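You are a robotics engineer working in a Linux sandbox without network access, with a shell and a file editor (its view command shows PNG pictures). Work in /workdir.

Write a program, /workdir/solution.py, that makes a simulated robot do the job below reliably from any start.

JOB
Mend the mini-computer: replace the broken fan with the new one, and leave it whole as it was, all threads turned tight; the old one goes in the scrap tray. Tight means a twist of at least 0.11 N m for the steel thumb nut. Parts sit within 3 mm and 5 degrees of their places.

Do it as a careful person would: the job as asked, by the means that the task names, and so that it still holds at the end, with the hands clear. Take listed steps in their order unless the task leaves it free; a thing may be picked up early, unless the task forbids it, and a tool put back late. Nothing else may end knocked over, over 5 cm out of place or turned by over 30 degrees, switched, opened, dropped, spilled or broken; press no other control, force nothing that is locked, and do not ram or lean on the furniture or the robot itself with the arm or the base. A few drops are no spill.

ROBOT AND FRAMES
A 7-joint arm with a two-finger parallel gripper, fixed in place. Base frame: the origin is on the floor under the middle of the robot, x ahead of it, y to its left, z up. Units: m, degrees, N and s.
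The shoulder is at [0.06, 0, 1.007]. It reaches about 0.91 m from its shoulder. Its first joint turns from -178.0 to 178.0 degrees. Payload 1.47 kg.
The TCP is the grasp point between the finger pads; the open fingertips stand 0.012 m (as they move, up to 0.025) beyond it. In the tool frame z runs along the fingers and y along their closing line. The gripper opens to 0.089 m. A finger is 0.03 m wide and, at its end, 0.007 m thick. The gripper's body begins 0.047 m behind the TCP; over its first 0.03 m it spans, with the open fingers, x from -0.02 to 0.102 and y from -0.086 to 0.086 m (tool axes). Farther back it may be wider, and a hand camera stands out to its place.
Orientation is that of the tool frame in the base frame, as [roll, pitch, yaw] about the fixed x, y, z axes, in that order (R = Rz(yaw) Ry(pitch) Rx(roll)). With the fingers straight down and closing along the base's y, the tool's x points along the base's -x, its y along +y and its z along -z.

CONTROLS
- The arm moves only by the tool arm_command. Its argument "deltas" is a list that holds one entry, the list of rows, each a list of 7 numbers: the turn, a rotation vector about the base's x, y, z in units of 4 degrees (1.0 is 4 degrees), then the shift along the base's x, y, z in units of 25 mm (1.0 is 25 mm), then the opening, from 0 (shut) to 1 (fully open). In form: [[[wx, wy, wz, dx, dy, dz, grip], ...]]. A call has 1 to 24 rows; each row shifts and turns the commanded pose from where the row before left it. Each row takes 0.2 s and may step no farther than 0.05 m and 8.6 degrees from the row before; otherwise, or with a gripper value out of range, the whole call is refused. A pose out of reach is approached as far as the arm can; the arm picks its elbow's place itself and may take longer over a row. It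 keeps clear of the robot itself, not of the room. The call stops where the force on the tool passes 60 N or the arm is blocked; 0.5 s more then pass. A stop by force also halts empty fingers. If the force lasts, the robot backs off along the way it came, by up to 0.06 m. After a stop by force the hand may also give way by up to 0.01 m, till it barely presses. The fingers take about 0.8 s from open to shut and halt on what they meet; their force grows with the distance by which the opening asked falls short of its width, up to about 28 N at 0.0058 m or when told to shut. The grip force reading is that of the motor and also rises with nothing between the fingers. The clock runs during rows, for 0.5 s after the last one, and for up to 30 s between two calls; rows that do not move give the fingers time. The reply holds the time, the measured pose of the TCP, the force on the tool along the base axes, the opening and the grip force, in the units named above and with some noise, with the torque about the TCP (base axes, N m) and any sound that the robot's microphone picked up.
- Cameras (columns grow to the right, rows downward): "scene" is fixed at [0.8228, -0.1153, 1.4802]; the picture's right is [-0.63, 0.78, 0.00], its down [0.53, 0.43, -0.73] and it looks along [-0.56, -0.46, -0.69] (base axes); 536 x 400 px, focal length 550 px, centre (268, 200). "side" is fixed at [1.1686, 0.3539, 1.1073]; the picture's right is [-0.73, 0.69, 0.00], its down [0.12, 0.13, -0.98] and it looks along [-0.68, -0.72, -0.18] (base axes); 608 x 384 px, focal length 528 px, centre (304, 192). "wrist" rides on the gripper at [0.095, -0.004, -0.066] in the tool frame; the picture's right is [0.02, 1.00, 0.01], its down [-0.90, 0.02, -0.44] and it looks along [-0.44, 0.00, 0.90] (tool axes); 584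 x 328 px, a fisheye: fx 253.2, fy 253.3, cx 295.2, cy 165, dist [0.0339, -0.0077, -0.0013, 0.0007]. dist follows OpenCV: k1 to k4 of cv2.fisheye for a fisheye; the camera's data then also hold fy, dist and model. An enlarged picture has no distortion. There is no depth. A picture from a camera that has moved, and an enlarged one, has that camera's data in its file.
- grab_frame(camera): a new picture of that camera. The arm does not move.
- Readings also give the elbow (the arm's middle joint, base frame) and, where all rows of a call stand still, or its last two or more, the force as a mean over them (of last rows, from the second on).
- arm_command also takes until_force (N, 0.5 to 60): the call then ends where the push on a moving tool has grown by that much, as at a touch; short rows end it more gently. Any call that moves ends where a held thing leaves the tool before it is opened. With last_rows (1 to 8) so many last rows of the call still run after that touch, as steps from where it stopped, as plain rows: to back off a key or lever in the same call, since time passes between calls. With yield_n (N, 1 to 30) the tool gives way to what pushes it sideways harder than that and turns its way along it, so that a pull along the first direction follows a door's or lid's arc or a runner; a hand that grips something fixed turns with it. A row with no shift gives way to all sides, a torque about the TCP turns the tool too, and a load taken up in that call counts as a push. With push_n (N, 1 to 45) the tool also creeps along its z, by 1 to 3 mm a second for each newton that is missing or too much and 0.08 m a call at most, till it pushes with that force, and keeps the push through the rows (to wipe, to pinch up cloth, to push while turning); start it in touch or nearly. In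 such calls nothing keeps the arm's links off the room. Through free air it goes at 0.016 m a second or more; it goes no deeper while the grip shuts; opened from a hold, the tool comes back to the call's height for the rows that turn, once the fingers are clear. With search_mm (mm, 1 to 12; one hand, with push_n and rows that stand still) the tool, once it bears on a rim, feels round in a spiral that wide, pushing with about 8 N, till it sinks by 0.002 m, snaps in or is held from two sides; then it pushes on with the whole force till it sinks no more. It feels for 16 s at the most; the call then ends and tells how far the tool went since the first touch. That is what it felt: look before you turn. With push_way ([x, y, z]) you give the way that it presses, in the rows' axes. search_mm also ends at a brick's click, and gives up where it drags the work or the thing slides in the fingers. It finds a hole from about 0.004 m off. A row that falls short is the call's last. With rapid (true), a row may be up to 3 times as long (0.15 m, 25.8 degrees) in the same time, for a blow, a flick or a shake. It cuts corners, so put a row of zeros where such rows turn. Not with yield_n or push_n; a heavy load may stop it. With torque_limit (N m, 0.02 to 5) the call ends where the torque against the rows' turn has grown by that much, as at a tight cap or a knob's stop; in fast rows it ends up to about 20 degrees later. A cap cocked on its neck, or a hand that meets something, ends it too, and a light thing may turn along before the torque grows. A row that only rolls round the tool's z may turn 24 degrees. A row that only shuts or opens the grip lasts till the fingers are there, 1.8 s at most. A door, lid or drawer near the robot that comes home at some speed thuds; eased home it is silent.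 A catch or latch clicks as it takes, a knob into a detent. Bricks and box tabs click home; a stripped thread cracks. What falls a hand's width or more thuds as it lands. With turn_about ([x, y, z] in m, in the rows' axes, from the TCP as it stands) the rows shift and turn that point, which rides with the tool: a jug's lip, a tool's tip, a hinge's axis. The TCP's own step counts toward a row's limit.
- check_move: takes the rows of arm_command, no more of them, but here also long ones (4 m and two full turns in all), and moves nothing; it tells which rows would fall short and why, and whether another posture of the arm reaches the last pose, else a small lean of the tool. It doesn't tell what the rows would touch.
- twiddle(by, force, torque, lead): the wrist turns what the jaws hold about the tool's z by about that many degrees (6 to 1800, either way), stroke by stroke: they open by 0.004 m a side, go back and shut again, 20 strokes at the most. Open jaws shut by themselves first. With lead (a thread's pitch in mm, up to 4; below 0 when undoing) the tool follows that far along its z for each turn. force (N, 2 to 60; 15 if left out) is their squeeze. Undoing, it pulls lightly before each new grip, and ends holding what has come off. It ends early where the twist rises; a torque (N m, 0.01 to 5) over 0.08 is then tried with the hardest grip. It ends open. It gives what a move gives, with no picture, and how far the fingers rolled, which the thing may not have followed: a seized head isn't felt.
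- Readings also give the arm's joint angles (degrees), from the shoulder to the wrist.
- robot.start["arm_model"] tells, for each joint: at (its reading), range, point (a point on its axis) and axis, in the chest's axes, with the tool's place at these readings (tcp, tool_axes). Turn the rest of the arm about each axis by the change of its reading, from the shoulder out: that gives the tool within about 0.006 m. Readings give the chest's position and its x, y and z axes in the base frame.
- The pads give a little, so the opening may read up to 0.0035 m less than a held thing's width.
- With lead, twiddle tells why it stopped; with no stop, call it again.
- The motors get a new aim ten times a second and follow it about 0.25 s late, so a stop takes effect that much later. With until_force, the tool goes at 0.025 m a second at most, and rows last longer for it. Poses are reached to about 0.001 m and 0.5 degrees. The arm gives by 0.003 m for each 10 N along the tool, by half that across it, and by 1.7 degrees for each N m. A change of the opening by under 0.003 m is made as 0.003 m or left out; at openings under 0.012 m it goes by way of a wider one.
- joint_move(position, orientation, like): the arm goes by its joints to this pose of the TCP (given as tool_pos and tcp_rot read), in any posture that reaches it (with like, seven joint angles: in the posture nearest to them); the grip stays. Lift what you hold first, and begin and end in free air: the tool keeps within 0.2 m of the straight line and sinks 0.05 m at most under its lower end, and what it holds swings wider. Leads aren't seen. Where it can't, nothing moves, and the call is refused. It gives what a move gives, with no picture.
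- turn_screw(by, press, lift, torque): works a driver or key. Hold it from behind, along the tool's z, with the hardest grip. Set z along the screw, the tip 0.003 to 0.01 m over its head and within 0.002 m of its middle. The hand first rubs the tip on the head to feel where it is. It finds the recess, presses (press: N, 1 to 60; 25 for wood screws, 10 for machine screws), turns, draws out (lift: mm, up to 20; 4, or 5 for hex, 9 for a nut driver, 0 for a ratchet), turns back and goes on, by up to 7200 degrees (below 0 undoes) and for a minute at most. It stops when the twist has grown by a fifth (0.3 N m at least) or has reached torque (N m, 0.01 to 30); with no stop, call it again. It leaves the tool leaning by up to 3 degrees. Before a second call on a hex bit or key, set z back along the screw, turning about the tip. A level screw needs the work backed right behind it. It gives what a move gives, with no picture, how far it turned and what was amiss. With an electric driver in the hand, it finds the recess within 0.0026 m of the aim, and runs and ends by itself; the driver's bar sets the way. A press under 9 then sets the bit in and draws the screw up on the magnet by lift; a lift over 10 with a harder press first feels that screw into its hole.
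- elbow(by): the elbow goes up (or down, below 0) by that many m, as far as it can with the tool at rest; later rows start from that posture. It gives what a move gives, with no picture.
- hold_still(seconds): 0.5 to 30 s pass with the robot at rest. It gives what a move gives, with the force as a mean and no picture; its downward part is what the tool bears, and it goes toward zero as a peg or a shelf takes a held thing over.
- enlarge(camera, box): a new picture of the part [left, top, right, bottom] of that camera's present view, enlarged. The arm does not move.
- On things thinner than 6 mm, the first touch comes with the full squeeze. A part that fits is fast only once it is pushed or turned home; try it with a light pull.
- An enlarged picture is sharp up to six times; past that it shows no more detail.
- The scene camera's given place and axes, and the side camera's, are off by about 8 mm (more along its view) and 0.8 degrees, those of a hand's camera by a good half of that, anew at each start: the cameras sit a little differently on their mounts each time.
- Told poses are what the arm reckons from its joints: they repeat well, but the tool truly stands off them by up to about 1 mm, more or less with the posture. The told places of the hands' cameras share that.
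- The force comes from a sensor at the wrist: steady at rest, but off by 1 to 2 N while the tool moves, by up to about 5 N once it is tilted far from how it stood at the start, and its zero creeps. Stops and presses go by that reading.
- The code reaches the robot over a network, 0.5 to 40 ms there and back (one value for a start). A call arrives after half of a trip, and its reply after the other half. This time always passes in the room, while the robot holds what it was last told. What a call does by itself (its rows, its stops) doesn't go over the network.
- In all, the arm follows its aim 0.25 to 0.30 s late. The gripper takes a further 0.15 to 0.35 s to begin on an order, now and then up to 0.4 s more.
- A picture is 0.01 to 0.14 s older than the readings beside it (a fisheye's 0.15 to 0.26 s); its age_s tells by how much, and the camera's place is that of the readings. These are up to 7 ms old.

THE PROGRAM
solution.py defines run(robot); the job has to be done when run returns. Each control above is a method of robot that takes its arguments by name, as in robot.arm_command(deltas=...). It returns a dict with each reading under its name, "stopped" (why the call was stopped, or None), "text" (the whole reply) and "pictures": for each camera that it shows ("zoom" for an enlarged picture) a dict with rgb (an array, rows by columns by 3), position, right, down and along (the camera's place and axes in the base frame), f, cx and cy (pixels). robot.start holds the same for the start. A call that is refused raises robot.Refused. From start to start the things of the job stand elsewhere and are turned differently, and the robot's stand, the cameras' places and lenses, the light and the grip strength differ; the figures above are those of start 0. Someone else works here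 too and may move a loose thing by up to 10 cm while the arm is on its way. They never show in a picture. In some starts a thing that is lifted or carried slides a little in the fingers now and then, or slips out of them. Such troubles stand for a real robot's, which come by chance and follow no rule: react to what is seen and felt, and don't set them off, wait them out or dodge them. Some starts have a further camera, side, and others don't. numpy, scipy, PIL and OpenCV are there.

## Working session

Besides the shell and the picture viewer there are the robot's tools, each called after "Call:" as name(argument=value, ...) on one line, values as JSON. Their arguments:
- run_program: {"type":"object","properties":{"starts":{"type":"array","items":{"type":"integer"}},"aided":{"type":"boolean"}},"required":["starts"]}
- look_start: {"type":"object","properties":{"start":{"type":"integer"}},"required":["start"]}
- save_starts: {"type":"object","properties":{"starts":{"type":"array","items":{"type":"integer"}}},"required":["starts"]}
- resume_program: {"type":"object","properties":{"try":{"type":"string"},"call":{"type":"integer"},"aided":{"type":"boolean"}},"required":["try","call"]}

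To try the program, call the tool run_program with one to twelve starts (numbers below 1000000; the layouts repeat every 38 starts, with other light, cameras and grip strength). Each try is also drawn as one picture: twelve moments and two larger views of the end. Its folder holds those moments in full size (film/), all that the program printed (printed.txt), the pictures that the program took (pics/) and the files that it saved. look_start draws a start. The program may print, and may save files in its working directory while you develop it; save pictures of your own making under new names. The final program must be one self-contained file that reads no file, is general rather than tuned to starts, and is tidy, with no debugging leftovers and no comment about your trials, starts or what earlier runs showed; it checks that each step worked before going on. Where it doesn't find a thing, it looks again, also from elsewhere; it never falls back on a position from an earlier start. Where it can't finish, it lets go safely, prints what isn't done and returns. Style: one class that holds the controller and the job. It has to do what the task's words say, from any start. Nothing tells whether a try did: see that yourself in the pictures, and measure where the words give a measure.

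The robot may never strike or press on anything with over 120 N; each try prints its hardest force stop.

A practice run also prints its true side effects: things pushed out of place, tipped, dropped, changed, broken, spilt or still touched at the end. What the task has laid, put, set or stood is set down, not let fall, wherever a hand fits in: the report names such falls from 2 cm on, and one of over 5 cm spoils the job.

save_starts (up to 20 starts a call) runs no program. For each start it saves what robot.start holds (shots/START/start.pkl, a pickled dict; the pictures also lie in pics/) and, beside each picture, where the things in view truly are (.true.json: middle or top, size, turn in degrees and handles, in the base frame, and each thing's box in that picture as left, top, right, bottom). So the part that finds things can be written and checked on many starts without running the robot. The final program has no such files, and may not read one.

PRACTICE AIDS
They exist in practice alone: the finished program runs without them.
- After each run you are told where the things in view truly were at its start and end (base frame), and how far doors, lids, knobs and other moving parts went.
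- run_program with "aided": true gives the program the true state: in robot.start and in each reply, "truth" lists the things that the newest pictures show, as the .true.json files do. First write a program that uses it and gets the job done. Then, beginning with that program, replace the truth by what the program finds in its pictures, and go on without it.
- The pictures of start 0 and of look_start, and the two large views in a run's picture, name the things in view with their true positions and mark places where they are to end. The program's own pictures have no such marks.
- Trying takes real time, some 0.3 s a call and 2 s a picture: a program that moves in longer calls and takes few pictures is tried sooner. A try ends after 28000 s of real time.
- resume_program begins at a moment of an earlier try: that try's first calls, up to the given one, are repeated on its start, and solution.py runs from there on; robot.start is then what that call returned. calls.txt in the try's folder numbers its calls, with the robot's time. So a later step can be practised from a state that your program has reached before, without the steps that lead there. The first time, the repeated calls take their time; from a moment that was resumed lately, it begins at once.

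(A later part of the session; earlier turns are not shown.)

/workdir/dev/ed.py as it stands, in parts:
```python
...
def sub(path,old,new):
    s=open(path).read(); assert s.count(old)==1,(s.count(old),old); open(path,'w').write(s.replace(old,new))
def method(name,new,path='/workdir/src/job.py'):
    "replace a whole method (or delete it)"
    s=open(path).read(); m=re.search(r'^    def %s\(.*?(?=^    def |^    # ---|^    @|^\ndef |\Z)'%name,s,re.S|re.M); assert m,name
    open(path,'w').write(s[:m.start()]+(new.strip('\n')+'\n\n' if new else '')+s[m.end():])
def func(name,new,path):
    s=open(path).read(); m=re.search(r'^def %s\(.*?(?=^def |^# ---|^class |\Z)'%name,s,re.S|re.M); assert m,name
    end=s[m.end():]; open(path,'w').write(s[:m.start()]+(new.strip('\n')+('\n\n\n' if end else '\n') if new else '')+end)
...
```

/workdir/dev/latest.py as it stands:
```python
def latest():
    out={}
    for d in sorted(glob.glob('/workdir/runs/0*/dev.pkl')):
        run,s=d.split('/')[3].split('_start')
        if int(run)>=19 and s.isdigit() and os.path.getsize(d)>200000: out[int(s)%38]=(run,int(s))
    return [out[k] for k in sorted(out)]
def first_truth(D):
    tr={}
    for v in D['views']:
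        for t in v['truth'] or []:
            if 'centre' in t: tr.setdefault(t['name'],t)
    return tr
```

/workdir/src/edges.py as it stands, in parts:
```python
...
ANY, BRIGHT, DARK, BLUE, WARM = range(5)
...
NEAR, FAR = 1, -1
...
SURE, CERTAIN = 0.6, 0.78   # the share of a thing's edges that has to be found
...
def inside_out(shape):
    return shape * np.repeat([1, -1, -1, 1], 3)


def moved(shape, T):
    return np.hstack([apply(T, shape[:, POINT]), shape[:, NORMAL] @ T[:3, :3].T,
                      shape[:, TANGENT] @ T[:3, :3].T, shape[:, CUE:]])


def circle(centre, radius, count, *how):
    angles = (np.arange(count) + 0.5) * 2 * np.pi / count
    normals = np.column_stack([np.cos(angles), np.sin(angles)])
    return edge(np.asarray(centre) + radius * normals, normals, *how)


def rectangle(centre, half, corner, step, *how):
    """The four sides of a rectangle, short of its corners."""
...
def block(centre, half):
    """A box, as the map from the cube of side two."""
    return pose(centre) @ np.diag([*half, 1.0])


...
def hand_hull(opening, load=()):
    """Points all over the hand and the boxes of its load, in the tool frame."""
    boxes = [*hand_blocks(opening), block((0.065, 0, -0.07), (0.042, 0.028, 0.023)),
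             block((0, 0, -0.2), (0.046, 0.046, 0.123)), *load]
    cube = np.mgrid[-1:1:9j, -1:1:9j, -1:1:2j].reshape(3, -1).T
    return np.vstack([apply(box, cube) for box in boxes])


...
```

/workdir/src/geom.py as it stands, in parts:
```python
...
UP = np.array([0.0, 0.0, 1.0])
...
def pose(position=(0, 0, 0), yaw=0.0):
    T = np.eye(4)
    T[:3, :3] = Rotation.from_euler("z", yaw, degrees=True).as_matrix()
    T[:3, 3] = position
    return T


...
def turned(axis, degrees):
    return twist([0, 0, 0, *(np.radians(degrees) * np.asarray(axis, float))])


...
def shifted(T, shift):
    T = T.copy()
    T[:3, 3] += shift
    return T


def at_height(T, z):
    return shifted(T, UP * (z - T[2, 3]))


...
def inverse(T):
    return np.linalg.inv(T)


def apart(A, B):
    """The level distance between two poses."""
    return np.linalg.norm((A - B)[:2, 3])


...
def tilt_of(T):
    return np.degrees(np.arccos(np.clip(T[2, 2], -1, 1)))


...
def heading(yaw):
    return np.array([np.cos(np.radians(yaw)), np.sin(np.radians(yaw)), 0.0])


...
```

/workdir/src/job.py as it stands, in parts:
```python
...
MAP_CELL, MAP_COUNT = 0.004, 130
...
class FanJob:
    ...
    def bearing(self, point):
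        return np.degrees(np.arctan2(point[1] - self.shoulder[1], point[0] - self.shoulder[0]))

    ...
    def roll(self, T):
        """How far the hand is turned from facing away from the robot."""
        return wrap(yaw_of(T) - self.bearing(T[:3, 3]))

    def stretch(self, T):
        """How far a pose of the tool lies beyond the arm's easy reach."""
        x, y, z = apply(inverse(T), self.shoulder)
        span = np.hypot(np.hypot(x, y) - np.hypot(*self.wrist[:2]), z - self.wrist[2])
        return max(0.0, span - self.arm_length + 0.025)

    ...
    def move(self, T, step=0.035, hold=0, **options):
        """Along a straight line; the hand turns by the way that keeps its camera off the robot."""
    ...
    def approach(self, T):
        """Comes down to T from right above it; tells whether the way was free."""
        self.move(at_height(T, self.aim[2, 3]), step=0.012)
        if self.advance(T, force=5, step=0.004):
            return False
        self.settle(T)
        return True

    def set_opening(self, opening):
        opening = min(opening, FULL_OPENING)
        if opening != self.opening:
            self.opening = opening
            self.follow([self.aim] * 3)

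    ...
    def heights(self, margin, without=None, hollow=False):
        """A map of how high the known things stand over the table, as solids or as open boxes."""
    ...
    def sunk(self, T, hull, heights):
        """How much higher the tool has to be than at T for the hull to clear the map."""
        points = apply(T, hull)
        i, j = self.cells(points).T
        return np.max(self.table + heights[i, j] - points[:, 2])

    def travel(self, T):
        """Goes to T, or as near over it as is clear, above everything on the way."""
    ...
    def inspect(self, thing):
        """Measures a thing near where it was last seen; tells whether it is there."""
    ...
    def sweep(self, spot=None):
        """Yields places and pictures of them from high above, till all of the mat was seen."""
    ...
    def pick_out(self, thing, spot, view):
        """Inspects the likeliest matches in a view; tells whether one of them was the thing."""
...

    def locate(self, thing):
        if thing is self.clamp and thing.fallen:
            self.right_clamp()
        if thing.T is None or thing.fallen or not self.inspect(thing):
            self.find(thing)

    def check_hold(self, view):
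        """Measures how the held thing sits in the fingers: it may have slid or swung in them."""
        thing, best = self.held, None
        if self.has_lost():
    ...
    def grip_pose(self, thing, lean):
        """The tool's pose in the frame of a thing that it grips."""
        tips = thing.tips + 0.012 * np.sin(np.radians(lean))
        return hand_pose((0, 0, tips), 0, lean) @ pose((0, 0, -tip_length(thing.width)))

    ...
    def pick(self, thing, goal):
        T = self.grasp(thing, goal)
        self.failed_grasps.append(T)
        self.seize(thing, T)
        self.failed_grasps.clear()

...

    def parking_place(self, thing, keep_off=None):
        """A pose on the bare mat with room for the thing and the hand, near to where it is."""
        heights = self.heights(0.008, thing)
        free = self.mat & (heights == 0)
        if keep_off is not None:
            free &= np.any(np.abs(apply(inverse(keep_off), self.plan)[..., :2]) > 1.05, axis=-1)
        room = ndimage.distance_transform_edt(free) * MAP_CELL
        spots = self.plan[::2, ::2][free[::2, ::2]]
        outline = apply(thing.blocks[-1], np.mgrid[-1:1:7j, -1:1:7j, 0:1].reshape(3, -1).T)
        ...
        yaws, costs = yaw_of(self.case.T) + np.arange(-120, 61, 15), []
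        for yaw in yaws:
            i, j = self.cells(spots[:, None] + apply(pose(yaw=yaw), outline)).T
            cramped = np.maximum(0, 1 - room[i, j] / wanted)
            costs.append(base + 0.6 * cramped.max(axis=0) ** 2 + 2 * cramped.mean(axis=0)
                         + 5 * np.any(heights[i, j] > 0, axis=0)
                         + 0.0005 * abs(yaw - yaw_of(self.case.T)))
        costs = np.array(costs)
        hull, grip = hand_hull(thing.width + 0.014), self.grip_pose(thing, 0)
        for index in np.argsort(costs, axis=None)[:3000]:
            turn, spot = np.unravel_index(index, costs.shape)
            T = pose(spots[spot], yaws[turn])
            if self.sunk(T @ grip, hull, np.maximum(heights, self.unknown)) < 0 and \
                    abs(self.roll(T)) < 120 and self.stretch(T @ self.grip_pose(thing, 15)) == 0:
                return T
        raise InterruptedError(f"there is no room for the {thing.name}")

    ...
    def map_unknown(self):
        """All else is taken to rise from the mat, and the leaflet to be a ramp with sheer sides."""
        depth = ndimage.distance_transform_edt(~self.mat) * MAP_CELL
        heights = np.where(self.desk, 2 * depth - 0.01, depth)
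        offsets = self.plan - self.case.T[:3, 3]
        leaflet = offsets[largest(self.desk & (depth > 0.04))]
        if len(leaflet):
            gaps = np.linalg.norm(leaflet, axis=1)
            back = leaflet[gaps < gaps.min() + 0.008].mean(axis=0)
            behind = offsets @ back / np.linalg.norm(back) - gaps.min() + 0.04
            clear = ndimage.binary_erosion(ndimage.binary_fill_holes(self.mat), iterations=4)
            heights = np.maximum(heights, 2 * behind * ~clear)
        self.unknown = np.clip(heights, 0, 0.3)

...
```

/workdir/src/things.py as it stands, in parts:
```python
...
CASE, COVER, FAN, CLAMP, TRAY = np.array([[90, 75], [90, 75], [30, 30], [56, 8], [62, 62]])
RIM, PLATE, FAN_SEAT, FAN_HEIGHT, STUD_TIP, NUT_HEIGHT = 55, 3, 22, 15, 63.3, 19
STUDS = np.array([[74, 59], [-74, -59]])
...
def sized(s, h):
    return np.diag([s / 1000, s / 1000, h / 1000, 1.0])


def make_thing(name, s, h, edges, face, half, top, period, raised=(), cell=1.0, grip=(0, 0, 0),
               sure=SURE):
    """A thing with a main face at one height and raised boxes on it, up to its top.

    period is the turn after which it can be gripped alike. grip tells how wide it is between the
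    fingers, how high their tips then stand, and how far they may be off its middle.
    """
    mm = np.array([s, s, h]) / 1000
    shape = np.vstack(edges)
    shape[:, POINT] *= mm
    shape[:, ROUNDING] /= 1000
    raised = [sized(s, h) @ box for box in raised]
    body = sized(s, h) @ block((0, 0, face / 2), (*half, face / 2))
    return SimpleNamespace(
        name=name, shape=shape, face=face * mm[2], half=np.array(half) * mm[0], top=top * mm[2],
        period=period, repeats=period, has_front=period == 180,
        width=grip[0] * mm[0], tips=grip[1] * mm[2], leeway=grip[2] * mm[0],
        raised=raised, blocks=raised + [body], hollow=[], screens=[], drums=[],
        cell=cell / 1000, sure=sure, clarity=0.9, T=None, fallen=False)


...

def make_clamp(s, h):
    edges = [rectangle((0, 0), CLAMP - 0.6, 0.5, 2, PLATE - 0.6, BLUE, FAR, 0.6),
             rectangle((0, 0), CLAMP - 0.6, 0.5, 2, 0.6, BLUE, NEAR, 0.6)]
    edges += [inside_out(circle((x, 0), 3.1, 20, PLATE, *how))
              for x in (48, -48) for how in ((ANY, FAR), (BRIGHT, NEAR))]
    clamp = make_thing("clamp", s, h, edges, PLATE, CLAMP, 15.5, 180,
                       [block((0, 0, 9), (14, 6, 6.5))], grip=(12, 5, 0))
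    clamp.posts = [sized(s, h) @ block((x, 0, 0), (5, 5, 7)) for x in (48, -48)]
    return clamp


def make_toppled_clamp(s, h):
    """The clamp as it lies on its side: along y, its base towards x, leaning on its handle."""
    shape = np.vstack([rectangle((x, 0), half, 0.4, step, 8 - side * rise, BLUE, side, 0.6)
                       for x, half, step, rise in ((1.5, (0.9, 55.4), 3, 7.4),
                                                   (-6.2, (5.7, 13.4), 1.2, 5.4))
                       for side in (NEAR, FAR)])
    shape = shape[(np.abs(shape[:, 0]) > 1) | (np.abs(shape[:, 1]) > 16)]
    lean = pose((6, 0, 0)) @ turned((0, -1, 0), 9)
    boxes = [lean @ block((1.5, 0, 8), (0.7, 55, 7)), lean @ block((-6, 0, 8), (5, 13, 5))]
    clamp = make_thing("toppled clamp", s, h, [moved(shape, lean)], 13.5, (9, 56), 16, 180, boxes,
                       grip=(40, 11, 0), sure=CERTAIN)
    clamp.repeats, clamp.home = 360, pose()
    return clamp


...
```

```bash
cd /workdir && cat src/scene0.py src/edges.py; cat dev/ed.py dev/build.sh dev/build_drop.sh
```

```text
# ---------------------------------------------------------------- colours

def chroma(rgb):
    """Two colour coordinates that light and shade leave alone: green over red, blue over green."""
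    log = np.log(rgb.astype(np.float32) + 8.0)
    return np.stack([log[..., 1] - log[..., 0], log[..., 2] - log[..., 1]], axis=-1)


def largest(mask):
    count, labels, stats, _ = cv2.connectedComponentsWithStats(mask.astype(np.uint8))
    return labels == 1 + np.argmax(stats[1:, 4]) if count > 1 else mask > 0


def mat_colour(rgb):
    """The colour of the green work mat: that of the largest green patch."""
    rgb = cv2.GaussianBlur(rgb, (0, 0), 1.5)
    c = chroma(rgb)
    green = (c[..., 0] > 0.14) & (c[..., 1] < 0.12) & (c[..., 0] - c[..., 1] > 0.2)
    patch = largest(ndimage.binary_opening(green, iterations=3))
    return np.median(rgb[patch], axis=0) if patch.sum() > 500 else None


def mat_mask(rgb, colour):
    own = chroma(colour)
    return np.linalg.norm(chroma(rgb) - own, axis=-1) < 0.45 * np.linalg.norm(own)


def spottiness(rgb):
    """How much each pixel looks like the middle of a spot some five pixels wide."""
    odd = np.abs(np.log((rgb + 8) / (ndimage.median_filter(rgb, (11, 11, 1)) + 8))).max(axis=2)
    odd = cv2.GaussianBlur(np.minimum(odd, 0.4), (0, 0), 1.3)
    steps = [np.rint(5 * heading(yaw)[:2]).astype(int) for yaw in np.arange(0, 180, 22.5)]
    return odd - np.max([np.roll(odd, step, (0, 1)) + np.roll(odd, -step, (0, 1))
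                         for step in steps], axis=0) / 2


def dark_spot(view):
    """The pixel in the middle of the biggest dark thing on the mat."""
    colour = mat_colour(view.rgb)
    if colour is None:
        return None
    rgb = cv2.GaussianBlur(view.rgb, (0, 0), 1.0)
    mat = mat_mask(rgb, colour)
    outline = cv2.findNonZero(largest(ndimage.binary_opening(mat, iterations=2)).astype(np.uint8))
    inside = cv2.fillConvexPoly(np.zeros(mat.shape, np.uint8), cv2.convexHull(outline), 1) > 0
    dark = inside & ~mat & (rgb.max(axis=2) < 0.95 * colour.max())
    dark = ndimage.binary_fill_holes(ndimage.binary_opening(dark, iterations=2))
    depth = ndimage.distance_transform_edt(dark)
    return np.unravel_index(np.argmax(depth), depth.shape)[::-1] if depth.max() > 10 else None


# ---------------------------------------------------------------- edge models
# A shape has a row for each sample of its edges: point, outward normal, tangent, cue, side and
# rounding. The cue tells how the inside differs from the outside. With side NEAR or FAR the
# sample counts only where the wall under it is turned towards the camera, or away from it.

ANY, BRIGHT, DARK, BLUE, WARM = range(5)
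CUES = np.array([[0, 0, 0], [-1, -1, -1], [1, 1, 1], [0, 3, -3], [-3, 3, 0]], np.float32) / 3
NEAR, FAR = 1, -1
POINT, NORMAL, TANGENT, CUE, SIDE, ROUNDING = slice(0, 3), slice(3, 6), slice(6, 9), 9, 10, 11

RESTING = np.array([0.005, 0.005, 0, 0, 0, 5])              # how far a pose may be off, for fit()
ASKEW = np.array([0.005, 0.005, 0.005, 5, 5, 5])
GRIPPED = np.array([0.004, 0.0005, 0.002, 0.3, 3, 0.5])
MOUNT = np.array([0.005, 0.005, 0.005, 0.5, 0.5, 0.5])
REACHES = (0.003, 0.0015, 0.0008, 0.0006)
WIDE_REACHES = (0.006, 0.005, 0.004, *REACHES)
SURE, CERTAIN = 0.6, 0.78   # the share of a thing's edges that has to be found


def edge(points, normals, z, cue, side=0, rounding=0.0):
    shape = np.zeros((len(points), 12))
    shape[:, :2], shape[:, 2], shape[:, 3:5], shape[:, CUE:] = points, z, normals, (cue, side, rounding)
    shape[:, TANGENT] = np.cross(UP, shape[:, NORMAL])
    return shape


def inside_out(shape):
    return shape * np.repeat([1, -1, -1, 1], 3)


def moved(shape, T):
    return np.hstack([apply(T, shape[:, POINT]), shape[:, NORMAL] @ T[:3, :3].T,
                      shape[:, TANGENT] @ T[:3, :3].T, shape[:, CUE:]])


def circle(centre, radius, count, *how):
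    angles = (np.arange(count) + 0.5) * 2 * np.pi / count
    normals = np.column_stack([np.cos(angles), np.sin(angles)])
    return edge(np.asarray(centre) + radius * normals, normals, *how)


def rectangle(centre, half, corner, step, *how):
    """The four sides of a rectangle, short of its corners."""
    sides = []
    for normal in np.array([[1.0, 0], [0, 1], [-1, 0], [0, -1]]):
        along = np.abs(normal[::-1])
        length = 2 * (along @ half - corner)
        count = max(1, round(length / step))
        spread = ((np.arange(count) + 0.5) / count - 0.5) * length
        points = centre + normal * half + spread[:, None] * along
        sides.append(edge(points, np.tile(normal, (count, 1)), *how))
    return np.vstack(sides)


def hexagon(centre, apothem, *how):
    normals = np.repeat([heading(yaw)[:2] for yaw in range(0, 360, 60)], 5, axis=0)
    along = normals[:, ::-1] * [1, -1] * np.tile(np.linspace(-0.35, 0.35, 5), 6)[:, None]
    return edge(centre + apothem * (normals + along), normals, *how)


def flanks(radius, heights):
    """The outline of an upright drum's wall, for an eye that lies along x."""
    normals = np.repeat([heading(84)[:2], heading(-84)[:2]], len(heights), axis=0)
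    shape = edge(radius * normals, normals, np.tile(heights, 2), ANY)
    shape[:, TANGENT] = UP
    return shape


def block(centre, half):
    """A box, as the map from the cube of side two."""
    return pose(centre) @ np.diag([*half, 1.0])


def hand_blocks(opening):
    """The fingers, their links and the gripper's body, in the tool frame."""
    tip = tip_length(opening)
    blocks = [block((0, 0, -0.09), (0.02, opening / 2 + 0.042, 0.043))]
    for side in (1, -1):
        for thickness, back in ((0.008, 0.0), (0.014, 0.015), (0.026, 0.032)):
            centre = (0, side * (opening + thickness) / 2, (tip - back - 0.05) / 2)
            blocks.append(block(centre, (0.016, thickness / 2, (tip - back + 0.05) / 2)))
    return blocks


def walls(half, height):
    """The four walls of an open box."""
    return [block((*(side * half), height / 2), (*(np.abs(side[::-1]) * half + 1), height / 2))
            for side in np.array([[1, 0], [0, 1], [-1, 0], [0, -1]])]


def drum(radius, low, high):
    """Six boxes that fill a drum."""
    box = block((0, 0, (low + high) / 2), (*radius * heading(15)[:2], (high - low) / 2))
    return [pose(yaw=yaw) @ box for yaw in range(0, 180, 30)]


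def hand_hull(opening, load=()):
    """Points all over the hand and the boxes of its load, in the tool frame."""
    boxes = [*hand_blocks(opening), block((0.065, 0, -0.07), (0.042, 0.028, 0.023)),
             block((0, 0, -0.2), (0.046, 0.046, 0.123)), *load]
    cube = np.mgrid[-1:1:9j, -1:1:9j, -1:1:2j].reshape(3, -1).T
    return np.vstack([apply(box, cube) for box in boxes])


def hidden(eye, points, blocks):
    """Which of the points lie behind one of the boxes."""
    result = np.zeros(len(points), bool)
    for box in blocks:
        to_cube = inverse(box)
        start = apply(to_cube, eye)
        way = apply(to_cube, points) - start + 1e-12
        a, b = (-1 - start) / way, (1 - start) / way
        enter, leave = np.minimum(a, b).max(axis=1), np.maximum(a, b).min(axis=1)
        result |= (enter < leave) & (enter > 0) & (enter < 0.995)
    return result


def colours_at(view, pixels, blur):
    blur = round(max(blur, 0.8), 1)
    if blur not in view.smooth:
        view.smooth[blur] = cv2.GaussianBlur(view.rgb.astype(np.float32), (0, 0), blur)
    return cv2.remap(view.smooth[blur], pixels.astype(np.float32), None, cv2.INTER_LINEAR,
                     borderMode=cv2.BORDER_REPLICATE)


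def in_picture(view, pixels):
    return np.all((pixels > 3) & (pixels < np.array(view.rgb.shape[1::-1]) - 4), axis=-1)


def shows(view, grid):
    """Which points of a grid the view has in sight."""
    behind = hidden(view.T[:3, 3], grid.reshape(-1, 3), view.blocks).reshape(grid.shape[:2])
    return in_picture(view, project(view, grid)) & ~behind


def in_sight(view, thing, T, camera):
    """The edge samples of a thing at pose T that the view can show."""
    shape, own, eye = thing.shape, thing.raised, camera[:3, 3]
    if thing.drums:
        x, y, _ = apply(inverse(T @ thing.axis), eye)
        shape = moved(shape, thing.axis @ pose(yaw=np.degrees(np.arctan2(y, x))))
        own = [thing.axis @ box for box in thing.drums]
    points = apply(T, shape[:, POINT])
    facing = np.sum(shape[:, NORMAL] @ T[:3, :3].T * (eye - points), axis=1)
    keep = (shape[:, SIDE] * facing >= 0) & in_picture(view, project(view, points, camera))
    return shape[keep & ~hidden(eye, points, view.blocks + [T @ box for box in own])]


def find_edges(view, shape, T, camera, reach):
    """Looks along each sample's normal, as far as reach (m), for the edge in the picture."""
    points = apply(T, shape[:, POINT])
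    pixels = project(view, points, camera)
    outward, along = (project(view, apply(T, shape[:, POINT] + 1e-4 * shape[:, way]), camera)
                      - pixels for way in (NORMAL, TANGENT))
    across = along[:, ::-1] * [1, -1] / (np.linalg.norm(along, axis=1, keepdims=True) + 1e-12)
    across *= np.sign(np.sum(across * outward, axis=1, keepdims=True))
    per_metre = view.f[0] / ((points - camera[:3, 3]) @ camera[:3, 2])
    limit = max(2.0, reach * np.median(per_metre))
    steps = np.arange(-np.ceil(limit) - 2, np.ceil(limit) + 3)
    rounded = shape[:, ROUNDING] * per_metre
    line = pixels[:, None] + (rounded[:, None] + steps)[..., None] * across[:, None]
    profile = colours_at(view, line, 0.00015 * np.median(per_metre))
    slope = np.linalg.norm(profile[:, 2:] - profile[:, :-2], axis=2)
    change = np.log((profile[:, 4:] + 8) / (profile[:, :-4] + 8))
    cue = shape[:, CUE].astype(int)
    contrast = np.where((cue == ANY)[:, None], np.abs(change).max(axis=2),
                        np.einsum("nkc,nc->nk", change, CUES[cue]))
    before, peak, after = slope[:, :-2], slope[:, 1:-1], slope[:, 2:]
    merit = np.sqrt(np.clip(contrast - 0.04, 0, 0.4)) * np.exp(-(steps[2:-2] / limit) ** 2)
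    merit *= (peak > before) & (peak >= after)
    best = np.arange(len(shape)), merit.argmax(axis=1)
    bend = np.minimum(before[best] - 2 * peak[best] + after[best], -1e-6)
    offset = steps[2:-2][best[1]] + np.clip(0.5 * (before[best] - after[best]) / bend, -0.5, 0.5)
    found = merit[best] > 0
    return SimpleNamespace(shape=shape[found], across=across[found], limit=limit,
                           pixels=(pixels + offset[:, None] * across)[found],
                           close=np.maximum(0.9, 0.0003 * per_metre + rounded / 4)[found])


def fit(views, thing, T, doubt, reaches=REACHES, scale=0.0, mount=None):
    """Lays a thing's edges on those in the pictures, starting from pose T.

    doubt tells how far T may be off along and about the thing's axes (m, degrees); scale and
    mount tell the same of its size and of the camera's pose. Zero keeps a value as it is.
    The quality is the share of the edges in sight that were found where they belong.
    """
    units = np.array([1, 1, 1, *np.radians([1, 1, 1])])
    spread = np.array([*(doubt * units), scale, *(np.zeros(6) if mount is None else mount * units)])
    free = np.flatnonzero(spread)
    values = np.zeros(len(free))

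    def unpack(values):
        x = np.zeros(13)
        x[free] = values * spread[free]
        return T @ twist(x[:6]), 1 + x[6], twist(x[7:])

    def placed(values):
        where, size, change = unpack(values)
        return where @ np.diag([size, size, 1, 1]), change

    def misses(values, marks):
        where, change = placed(values)
        return np.concatenate([np.sum(m.across * (
            project(view, apply(where, m.shape[:, POINT]), view.T @ change) - m.pixels), axis=1)
            for view, m in marks])

    for reach in reaches:
        where, change = placed(values)
        sights = [(view, in_sight(view, thing, where, view.T @ change)) for view in views]
        marks = [(view, find_edges(view, shape, where, view.T @ change, reach))
                 for view, shape in sights if len(shape)]
        sizes, found = [len(m.shape) for _, m in marks], 0
        if sum(sizes) < 12:
            break
        limit = np.repeat([m.limit for _, m in marks], sizes)
        trust = np.repeat([60 / max(size, 50) for size in sizes], sizes)
        for share in (0.6, 0.3, 0.2):
            miss = misses(values, marks)
            slopes = np.column_stack([(misses(values + 1e-3 * step, marks) - miss) / 1e-3
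                                      for step in np.eye(len(free))])
            weighted = slopes.T * trust / (1 + (miss / (share * limit)) ** 2)
            values = values - np.linalg.solve(weighted @ slopes + np.eye(len(free)),
                                              weighted @ miss + values)
        close = np.concatenate([m.close for _, m in marks])
        found = np.sum(np.abs(misses(values, marks)) < close)
    sought = max(sum(len(shape) for _, shape in sights), 0.25 * len(views) * len(thing.shape))
    where, size, change = unpack(values)
    return SimpleNamespace(T=where, scale=size, mount=change, found=found, quality=found / sought)


def plan_grid(centre, count, cell):
    """Level points around a centre; the first index runs along x, the second along y."""
    x, y = np.mgrid[-count:count + 1, -count:count + 1] * cell
    return np.stack([x, y, 0 * x], axis=-1) + centre


def template(view, thing, T):
    """A thing's edges as they appear on the level of its top face: places and directions."""
    if thing.drums:
        shape = in_sight(SimpleNamespace(**{**vars(view), "blocks": []}), thing, T, view.T)
    else:
        shape = thing.shape[np.abs(thing.shape[:, 2] - thing.face) < 0.0025]
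        shape = shape[shape[:, SIDE] != NEAR]
    shape = moved(shape[np.linspace(0, len(shape) - 1, min(len(shape), 150)).astype(int)], T)
    centre = T[:3, 3] + UP * thing.face - view.T[:3, 3]
    rays = shape[:, POINT] - view.T[:3, 3]
    along = shape[:, TANGENT] - rays * shape[:, TANGENT][:, 2:] / rays[:, 2:]
    return (rays * centre[2] / rays[:, 2:] - centre)[:, :2], along, shape[:, CUE].astype(int)


def search(view, thing, T, radius, turns, scales=(1.0,), keep=1):
    """The poses within radius of T, and at its height, at which the view best shows the thing."""
    choices = [(T @ pose(yaw=turn), scale) for turn in turns for scale in scales]
    templates = [template(view, thing, choice @ np.diag([scale, scale, 1, 1]))
                 for choice, scale in choices]
    centre = T[:3, 3] + UP * thing.face
    pixel = np.linalg.norm(centre - view.T[:3, 3]) / view.f[0]
    cell = max(thing.cell, 0.7 * pixel)
    inner = int(radius / cell) + 1
    rim = int(max(np.abs(places).max(initial=0) for places, _, _ in templates) / cell) + 2
    grid = plan_grid(centre, inner + rim, cell)
    pixels = project(view, grid)
    plan = np.log(colours_at(view, pixels, 0.5 * cell / pixel) + 8)
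    gx, gy = (g * in_picture(view, pixels)[..., None] for g in np.gradient(plan, axis=(0, 1)))

    @lru_cache(maxsize=None)
    def response(cue, sector):
        c, s = heading(sector * 22.5)[:2].astype(np.float32)
        across, along = gx * c + gy * s, gy * c - gx * s
        if cue == ANY:
            value = np.abs(across).max(axis=2) - np.abs(along).max(axis=2)
        else:
            value = across @ CUES[cue] - np.abs(along @ CUES[cue])
        value = np.clip((value - 0.01) / 0.05, 0, 1)
        return 0.3 * value + 0.7 * cv2.dilate(value, np.ones((3, 3), np.uint8))

    size = 2 * inner + 1
    best, which = np.zeros((size, size), np.float32), np.zeros((size, size), int)
    for index, (places, along, cues) in enumerate(templates):
        sectors = np.rint(np.degrees(np.arctan2(-along[:, 0], along[:, 1])) / 22.5) % 16
        total = np.zeros_like(best)
        for (i, j), cue, sector in zip(np.rint(places / cell).astype(int) + rim, cues, sectors):
            total += response(cue, sector)[i:i + size, j:j + size]
        total /= max(1, len(cues))
        which[total > best] = index
        best = np.maximum(best, total)
    results = []
    for _ in range(keep):
        i, j = np.unravel_index(best.argmax(), best.shape)
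        choice, scale = choices[which[i, j]]
        results.append(SimpleNamespace(T=shifted(choice, grid[i + rim, j + rim] - centre),
                                       scale=scale, score=best[i, j]))
        best[max(0, i - rim):i + rim, max(0, j - rim):j + rim] = 0
    return results
import re
def sub(path,old,new):
    s=open(path).read(); assert s.count(old)==1,(s.count(old),old); open(path,'w').write(s.replace(old,new))
def method(name,new,path='/workdir/src/job.py'):
    "replace a whole method (or delete it)"
    s=open(path).read(); m=re.search(r'^    def %s\(.*?(?=^    def |^    # ---|^    @|^\ndef |\Z)'%name,s,re.S|re.M); assert m,name
    open(path,'w').write(s[:m.start()]+(new.strip('\n')+'\n\n' if new else '')+s[m.end():])
def func(name,new,path):
    s=open(path).read(); m=re.search(r'^def %s\(.*?(?=^def |^# ---|^class |\Z)'%name,s,re.S|re.M); assert m,name
    end=s[m.end():]; open(path,'w').write(s[:m.start()]+(new.strip('\n')+('\n\n\n' if end else '\n') if new else '')+end)
J='/workdir/src/job.py'; TH='/workdir/src/things.py'; ED='/workdir/src/edges.py'; GE='/workdir/src/geom.py'; HK='/workdir/dev/hook.py'
cd /workdir; cat src/geom.py src/scene0.py src/edges.py src/things.py src/job.py > solution.py
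[ "$1" = final ] || cat dev/hook.py >> solution.py
python -c "import ast;ast.parse(open('solution.py').read())"; wc -l solution.py
# build_drop.sh "names" chance seed repeat   (skips the nuts' refit unless nuts are dropped)
cd /workdir; sh dev/build.sh; echo "DROP='$1'.split(','); CHANCE=$2; SEED=$3; REPEAT=${4:-1}" >> solution.py; cat dev/drop.py >> solution.py
```

```bash
cd /workdir && cat dev/park2.py; cat dev/drop.py; cat dev/hook.py; ls runs | tail -20
```

```text
exec(open('/workdir/dev/data.py').read()); exec(open('/workdir/dev/latest.py').read()); load_src('job')
def mock(run,s):
    D=run_data(run,s); tr=first_truth(D)
    j=FanJob(SimpleNamespace(start=pickle.load(open(f'/workdir/shots/{s%38}/start.pkl','rb'))))
    j.plan=plan_grid(D['plan0']+[0.52,0.52,0],130,0.004); j.table=D['plan0'][2]; mm=D['fits'][-1]['mm']
    c=[f for f in D['fits'] if len(f['views'])==5][-1]['T']; j.make_computer(at_height(c,j.table+58*mm[2]),mm[0]*1000)
    P=lambda n:pose((*tr[n]['centre'][:2],j.table),tr[n]['yaw'])
    j.tray=make_tray(tr['scrap tray']['size'][0]/0.124); j.tray.T=P('scrap tray'); j.things.append(j.tray); j.new_fan.T=P('new fan')
    j.overviews=[v for v in (D['view'](i['n']) for i in D['views'][:14]) if v.dist is not None]; j.map_mat()
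    L=tr['leaflet']; T=P('leaflet'); q=apply(inverse(T),j.plan); sg=-np.sign(apply(inverse(T),c[:3,3])[1])
    j.true=((np.abs(q[...,0])<L['size'][0]/2)&(np.abs(q[...,1])<L['size'][1]/2))*(sg*q[...,1]/L['size'][1]+0.5)*L['size'][2]
    return j
if __name__=='__main__':
  ims=[];labs=[]
  for run,s in latest():
    j=mock(run,s); im=np.zeros((*j.mat.shape,3),np.uint8); im[j.mat]=(0,120,0); im[...,2]=np.clip(j.unknown*850,0,255); im[...,0]=(j.true>0)*120
    im=cv2.resize(im,None,fx=2,fy=2,interpolation=0); px=lambda p:tuple(np.rint((np.array(p[:2])-j.plan[0,0,:2])/0.002).astype(int)[::-1].tolist()); out=[]
    # clearance of the strokes round the nuts, from the true leaflet
    gap=[]
    for nut in j.nuts:
        lean,swing=j.plan_strokes(nut,nut.T[:3,3]); p=nut.T[:3,3]
        gap.append(min(-j.sunk(pose(p,j.bearing(p)+a)@j.grip_pose(nut,lean),hand_hull(0.03),j.true-(j.true==0)) for a in np.linspace(-swing,swing,30)))
    for th in (*j.nuts,j.cover,j.clamp):
        if th is j.clamp: th.T=j.case.T@th.home
        try: g=j.parking_place(th,j.parking_place(j.cover)@j.cover.blocks[-1] if th.drums else None)
        except InterruptedError as e: out.append(str(e)); continue
        th.T=g; cv2.line(im,px(g[:3,3]),px(apply(g,(0.107,0,0))),(255,255,0),2)
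    for th in j.things:
        if th.T is not None: cv2.polylines(im,[np.array([px(p) for p in around(th,th.T,0)[:4]])],1,(255,255,255),2)
    print(s,'under %.0f'%((j.true-j.unknown).max()*1000),'stroke gap %.0f'%(min(gap)*1000),*out,end='; ',flush=True); ims.append(im[30:-30,30:-30]); labs.append(str(s))
  sheet(ims,7,190,labels=labs)

# ======== DROP TEST HOOK ========
_follow=FanJob.follow
TRIES=6+REPEAT
def _follow2(self,poses,**o):
    th=self.held
    if th and not o and len(poses)>3 and apart(poses[-1],self.aim)>0.05:
        rng=_D.setdefault('rng',np.random.default_rng(int(self.table*1e7)+SEED)); done=_D.setdefault('dropped',[])
        key=(id(th),_D.get('step'))
        if th.name in DROP and done.count(key)<REPEAT:
            done.append(key)
            if rng.random()<CHANCE:
                k=int(rng.integers(1,len(poses)-1)); w=self.now['grip_width']+0.005
                part=(poses[:k+2]+[poses[k+1]]*2)[:24]
                rows=[[*(rotation_between(a,b)/4),*((b-a)[:3,3]/0.025),w/FULL_OPENING*(i>=k-1)] for i,(a,b) in enumerate(zip([self.aim]+part,part))]
                self.now=self.robot.arm_command(deltas=[np.round(rows,7).tolist()]); self.aim=self.tool if self.now['stopped'] else part[-1]
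                self.opening=0.0; _follow(self,[self.aim]*3)
                _log('DROP',th.name,k,len(poses),_p(self.tool))
                raise InterruptedError('DROP '+th.name)
    return _follow(self,poses,**o)
FanJob.follow=_follow2
_attempt=FanJob.attempt
def _attempt2(self,step,*a):
    _D['step']=step.__name__
    if step.__name__=='fasten' and 'nut' not in DROP: return True
    return _attempt(self,step,*a)
FanJob.attempt=_attempt2


# ======== DEV HOOK ========
import pickle, traceback, time, sys
np.set_printoptions(precision=2,suppress=True,linewidth=250)
_L=open('log.txt','w'); _D=dict(depth=0,job=None,n=0,truth={},fits=[],views=[])
def _vec(T): return np.r_[T[:3,3]*1000,Rotation.from_matrix(T[:3,:3]).as_rotvec(degrees=True)]
def _p(T): return '(%.1f %.1f %.1f y%.1f t%.1f)'%(*T[:3,3]*1000,yaw_of(T),min(tilt_of(T),180-tilt_of(T)))
def _log(*a):
    j=_D['job']; print('%6.1f'%(j.now['t'] if j else 0),' '*_D['depth'],*a,file=_L,flush=True)
def _s(a):
    if hasattr(a,'name'): return a.name
    if hasattr(a,'rgb'): return 'view%s'%getattr(a,'n','')
    if isinstance(a,np.ndarray) and a.shape==(4,4): return _p(a)
    if isinstance(a,float): return '%.4f'%a
    if isinstance(a,(list,tuple)): return '['+' '.join(map(_s,a))+']'
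    return str(a)
def _wrap(name,after=None,before=True):
    f=getattr(FanJob,name,None)
    if f is None: return
    def g(self,*a,**k):
        _D['job']=self
        if before: _log(name,*map(_s,a),k or '')
        _D['depth']+=1
        try: r=f(self,*a,**k)
        except Exception as e:
            if not getattr(e,'seen',0): _log('!!!',name,repr(e)); e.seen=1
            raise
        finally: _D['depth']-=1
        if after: _log('=',name,*([] if before else map(_s,a)),'->',_s(r),after(self,*a))
        return r
    g.__name__=name; setattr(FanJob,name,g)
_st=lambda j,*a:'tool %s F%s Tq%s w%.1f ff%.0f'%(_p(j.tool),j.force,j.now['torque'],j.now['grip_width']*1000,j.now['finger_force'])
for _n in 'survey find locate pick put_aside remove_nut start_nut tighten learn_seat scrap install check_seat recover find_tray centre_on release tip_up right_clamp let_go seize unscrew'.split(): _wrap(_n)
for _n in 'find_computer calibrate feel_height parking_place'.split(): _wrap(_n,lambda j,*a:'corr %s'%_vec(j.correction),False)
for _n in 'lower_onto wind holds_fast close_on press_home feel_in turn_hard lift in_place in_tray'.split(): _wrap(_n,_st,False)
_wrap('settle',lambda j,T,*a:'err %s F%s'%(np.r_[(j.tool-T)[:3,3]*1000,rotation_between(T,j.tool)],j.force),False)
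_wrap('check_hold',lambda j,*a:'in_hand %s'%_vec(np.diag([1.,-1,-1,1])@j.in_hand),False)
_wrap('take_up',lambda j,*a:'in_hand %s'%_vec(np.diag([1.,-1,-1,1])@j.in_hand),False)
_wrap('make_computer',lambda j,*a:'mm %s table %.4f'%((j.mm*1e5),j.table),False)
_look=FanJob.look
def _look2(self,*a):
    v=_look(self,*a); v.n=_D['call']; _D['views'].append(dict(n=v.n,T=v.T,tool=v.tool,w=self.now['grip_width'],truth=_D.get('last'))); return v
FanJob.look=_look2
_NAMES={'cover':'vented cover','case':'mini computer','clamp':'blue fan clamp','toppled clamp':'blue fan clamp','nut':'steel thumb nut'}
_fit=fit
def fit(views,thing,T,doubt,*a,**k):
    r=_fit(views,thing,T,doubt,*a,**k); tr=''
    c=[t for t in _D.get('last') or [] if t['name']==_NAMES.get(thing.name,thing.name) and 'centre' in t]
    if c:
        t=min(c,key=lambda t:np.linalg.norm(np.array(t['centre'])-r.T[:3,3]))
        tr='TRUE d%s dyaw %.1f tilt %s'%(((np.r_[t['centre'][:2],t['foot_top_z'][0]]-r.T[:3,3])*1000).round(1),wrap(t['yaw']-yaw_of(r.T),thing.period or 360),t.get('tilt'))
    by=sys._getframe(1).f_code.co_name
    if by=='check_hold':
        if _D.get('ch',(0,0))[0]==views[0].n and r.quality<=_D['ch'][1]+0.02: return r
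        _D['ch']=(views[0].n,r.quality)
    _log('fit',thing.name,[getattr(v,'n',0) for v in views],'q%.2f n%d'%(r.quality,r.found),_p(r.T),'d',_vec(inverse(T)@r.T),tr)
    _D['fits'].append(dict(name=thing.name,views=[(v.n,v.T,list(v.blocks)) for v in views],T0=T,T=r.T,q=r.quality,doubt=doubt,mm=getattr(_D['job'],'mm',None),by=sys._getframe(1).f_code.co_name))
    return r
_search=search
def search(view,thing,T,*a,**k):
    t=time.process_time(); r=_search(view,thing,T,*a,**k); t=time.process_time()-t
    if t>0.3 or r[0].score<0.6 or thing.name=='stud': _log('search',thing.name,view.n,['%.2f %s'%(g.score,_p(g.T)) for g in r],'from',_p(T),'%.1fs'%t)
    return r
class _R:
    def __init__(s,r): s.r=r; s.start=r.start; s.Refused=r.Refused; _D['call']=0
    def __getattr__(s,n):
        def f(**k):
            rep=getattr(s.r,n)(**k); _D['call']+=1
            if rep.get('pictures'): _D['last']=rep.get('truth')
            if rep.get('heard') or (rep.get('stopped') and 'changed by as much' not in rep['stopped']): _log('##',_D['call'],n,rep.get('heard'),rep.get('stopped'),rep.get('tool_pos'),rep.get('contact_force'),rep.get('grip_width'))
            if 'out of reach' in rep['text']: _log('## REACH',_D['call'],rep.get('tool_pos'),rep.get('tcp_rot'),rep.get('joint angles'),[l for l in rep['text'].split('\n') if 'reach' in l])
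            if _D.get('verbose') and 'tool_pos' in rep: _log('   .',_D['call'],rep['tool_pos'],rep.get('mean force',rep['contact_force']),rep['torque'],rep['grip_width'])
            return rep
        return f
_press=FanJob.press_home
def _press2(self,*a):
    _D['verbose']=1
    try: return _press(self,*a)
    finally: _D['verbose']=0
FanJob.press_home=_press2
_print=print
def print(*a,**k):
    if 'file' in k: return _print(*a,**k)
    _log('PRINT',*a); _print(*a)
def run(robot):
    j=FanJob(_R(robot)); _D['job']=j
    try: j.work()
    except Exception: _log(traceback.format_exc()); _print(traceback.format_exc()[-600:])
    pickle.dump(dict(fits=_D['fits'],views=_D['views'],mat=getattr(j,'mat',None),unknown=getattr(j,'unknown',None),plan0=None if j.plan is None else j.plan[0,0]),open('dev.pkl','wb'))
    _print('t',j.now['t'],'calls',_D['call'])
032_start33
032_start34
033_start25
033_start34
034_start34
034_start35
035_start39
035_start40
035_start45
035_start48
035_start49
035_start50
035_start54
035_start55
035_start64
035_start69
035_start74
035_start75
036_start45
036_start76
```

View /workdir/start0/pics/000_side.png

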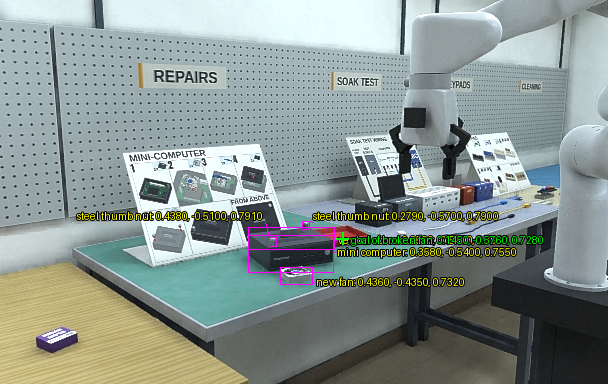

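```bash
cd /workdir && cp -r src dev/src_036 && cat > /tmp/e.py <<'EOF'
exec(open('/workdir/dev/ed.py').read())
func('make_toppled_clamp','''
def make_toppled_clamps(s, h):
    """The clamp as it lies on its side, with its base towards y, and as it lies on its handle."""
    shape = np.vstack([rectangle((0, y), half, 0.4, step, 8 - side * rise, BLUE, side, 0.6)
                       for y, half, step, rise in ((1.5, (55.4, 0.9), 3, 7.4),
                                                   (-6.2, (13.4, 5.7), 1.2, 5.4))
                       for side in (NEAR, FAR)])
    shape = shape[(np.abs(shape[:, 0]) > 16) | (np.abs(shape[:, 1]) > 1)]
    lean = pose((0, 6, 0)) @ turned((1, 0, 0), 9)
    boxes = [lean @ block((0, 1.5, 8), (55, 0.7, 7)), lean @ block((0, -6, 8), (13, 5, 5))]
    clamps = [make_thing("toppled clamp", s, h, edges, 13.5, CLAMP, 16, 180, raised,
                         grip=(16, 9, 0), sure=CERTAIN)
              for edges, raised in (([moved(shape, lean)], boxes), (clamp_edges(HANDLE), []))]
    clamps[0].repeats = 360
    return clamps
''',TH)
func('make_clamp','''
def clamp_edges(z):
    edges = [rectangle((0, 0), CLAMP - 0.6, 0.5, 2, z + PLATE - 0.6, BLUE, FAR, 0.6),
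             rectangle((0, 0), CLAMP - 0.6, 0.5, 2, z + 0.6, BLUE, NEAR, 0.6)]
    return edges + [inside_out(circle((x, 0), 3.1, 20, z + PLATE, *how))
                    for x in (48, -48) for how in ((ANY, FAR), (BRIGHT, NEAR))]


def make_clamp(s, h):
    clamp = make_thing("clamp", s, h, clamp_edges(0), PLATE, CLAMP, PLATE + HANDLE, 180,
                       [block((0, 0, 9), (14, 6, 6.5))], grip=(12, 5, 0))
    clamp.posts = [sized(s, h) @ block((x, 0, 0), (5, 5, 7)) for x in (48, -48)]
    return clamp
''',TH)
sub(TH,"T=None, fallen=False)","T=None, home=pose(), fallen=False)")
sub(TH,"RIM, PLATE, FAN_SEAT, FAN_HEIGHT, STUD_TIP, NUT_HEIGHT = 55, 3, 22, 15, 63.3, 19","RIM, PLATE, HANDLE, FAN_SEAT, FAN_HEIGHT, STUD_TIP, NUT_HEIGHT = 55, 3, 12.5, 22, 15, 63.3, 19")
method('find','''
    def find(self, thing, *guises):
        """Looks for a thing where it was last seen, then all over the mat; returns its guise."""
        last = None if thing.T is None else at_height(thing.T, self.table)[:3, 3]
        for spot, view in self.sweep(last):
            for guise in (*guises, thing):
                if self.pick_out(guise, spot, view):
                    return guise
        raise InterruptedError(f"the {thing.name} is not to be seen")
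''')
method('locate','''
    def locate(self, thing):
        if thing.T is None or thing.fallen or not self.inspect(thing):
            if thing is self.clamp:
                self.right_clamp()
            else:
                self.find(thing)
        thing.fallen = False
''')
method('right_clamp','''
    def roll_over(self):
        """Lets go of the toppled clamp so far rolled that it sinks on its next face."""
        rolled = self.held.rolled
        self.clamp.T = self.parking_place(self.clamp, rolled=rolled)
        T = self.clamp.T @ rolled @ inverse(self.in_hand)
        self.travel(T)
        self.approach(T)
        self.held = None
        self.set_opening(self.now["grip_width"] + 0.007)
        self.move(self.aim @ pose((0, 0, -0.03)), step=0.003)
        self.rise(0.05)

    def right_clamp(self):
        """Finds the clamp; if it has fallen on its side or its handle, rolls it on its base."""
        on_side, on_handle = make_toppled_clamps(*self.mm[1:] * 1000)
        for _ in range(5):
            if self.held:
                self.roll_over()
            found = self.find(self.clamp, on_side)
            if found is self.clamp:
                found, on_handle.T = on_handle, shifted(self.clamp.T, -UP * self.mm * HANDLE)
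                if abs(found.T[2, 3] - self.table) > 0.005 or tilt_of(found.T) > 4 or \\
                        apart(found.T, self.case.T) < 0.08:
                    return
            self.clamp.fallen = True
            self.pick(found, None)
            side = np.sign(found.T[:3, 1] @ (self.tool @ self.in_hand)[:3, 1])
            found.rolled = pose(UP * 0.003) @ turned((-side, 0, 0), 50) @ pose((0, -0.009 * side, 0))
        raise InterruptedError("the clamp doesn't come to stand")
''')
sub(J,"def parking_place(self, thing, keep_off=None):","def parking_place(self, thing, keep_off=None, rolled=np.eye(4)):")
sub(J,'''        hull, grip = hand_hull(thing.width + 0.014), self.grip_pose(thing, 0)
        for index in np.argsort(costs, axis=None)[:3000]:
            turn, spot = np.unravel_index(index, costs.shape)
            T = pose(spots[spot], yaws[turn])
            if self.sunk(T @ grip, hull, np.maximum(heights, self.unknown)) < 0 and \\
                    abs(self.roll(T)) < 120 and self.stretch(T @ self.grip_pose(thing, 15)) == 0:
                return T
''','''        hull, heights = hand_hull(thing.width + 0.014), np.maximum(heights, self.unknown)
        heights[heights == 0] = -1
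        grips = [self.grip_pose(thing, lean) for lean in (0, 15)]
        if self.held:
            grips = [rolled @ inverse(self.in_hand)]
        for index in np.argsort(costs, axis=None)[:30000]:
            turn, spot = np.unravel_index(index, costs.shape)
            T = pose(spots[spot], yaws[turn])
            if abs(self.roll(T)) < 120 and self.stretch(T @ grips[-1]) == 0 and \\
                    (T @ grips[0])[:3, 2] @ heading(self.bearing(spots[spot])) > -0.3 and \\
                    self.sunk(T @ grips[0], hull, heights) < 0:
                return T
''')
sub(J,'''            behind = offsets @ back / np.linalg.norm(back) - gaps.min() + 0.04
''','''            back /= np.linalg.norm(back)
            heights[~self.desk & (np.dstack(np.gradient(depth, MAP_CELL)) @ back[:2] < -0.7)] = 0
            behind = offsets @ back - gaps.min() + 0.04
''')
sub(HK,"tip_up right_clamp","tip_up right_clamp roll_over")
EOF
python /tmp/e.py && sh dev/build.sh && python dev/lint.py; python dev/park2.py
```

```text
1833 solution.py
no such attr set()
long lines [208, 1129, 1227, 1258, 1272, 1312, 1597]
76 under 3 stroke gap 131; 39 under 3 stroke gap 1072; 40 under 7 stroke gap 126; 3 under 2 stroke gap 1060; 4 under 6 stroke gap 128; 5 under 2 stroke gap 115; 6 under 5 stroke gap 1058; 45 under 2 stroke gap 1063; 8 under 7 stroke gap 1070; 9 under 5 stroke gap 126; 48 under 2 stroke gap 1066; 49 under 2 stroke gap 1063; 50 under 1 stroke gap 140; 13 under 1 stroke gap 1069; 14 under 1 stroke gap 1064; 15 under 1 stroke gap 1060; 54 under -0 stroke gap 1060; 55 under -0 stroke gap 1065; 18 under 4 stroke gap 98; 19 under 5 stroke gap 1064; 20 under 7 stroke gap 1062; 21 under 3 stroke gap 83; 22 under 7 stroke gap 1066; 23 under 5 stroke gap 45; 24 under 10 stroke gap 1067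; 25 under 3 stroke gap 80; 64 under 2 stroke gap 1061; 27 under -0 stroke gap 1068; 28 under -0 stroke gap 1064; 29 under 13 stroke gap 1073; 30 under -0 stroke gap 75; 69 under 2 stroke gap 167; 32 under 5 stroke gap 117; 33 under 6 stroke gap 1063; 34 under -0 stroke gap 72; 35 under 4 stroke gap 98; 74 under -0 stroke gap 60; 75 under 1 stroke gap 1064; 
```

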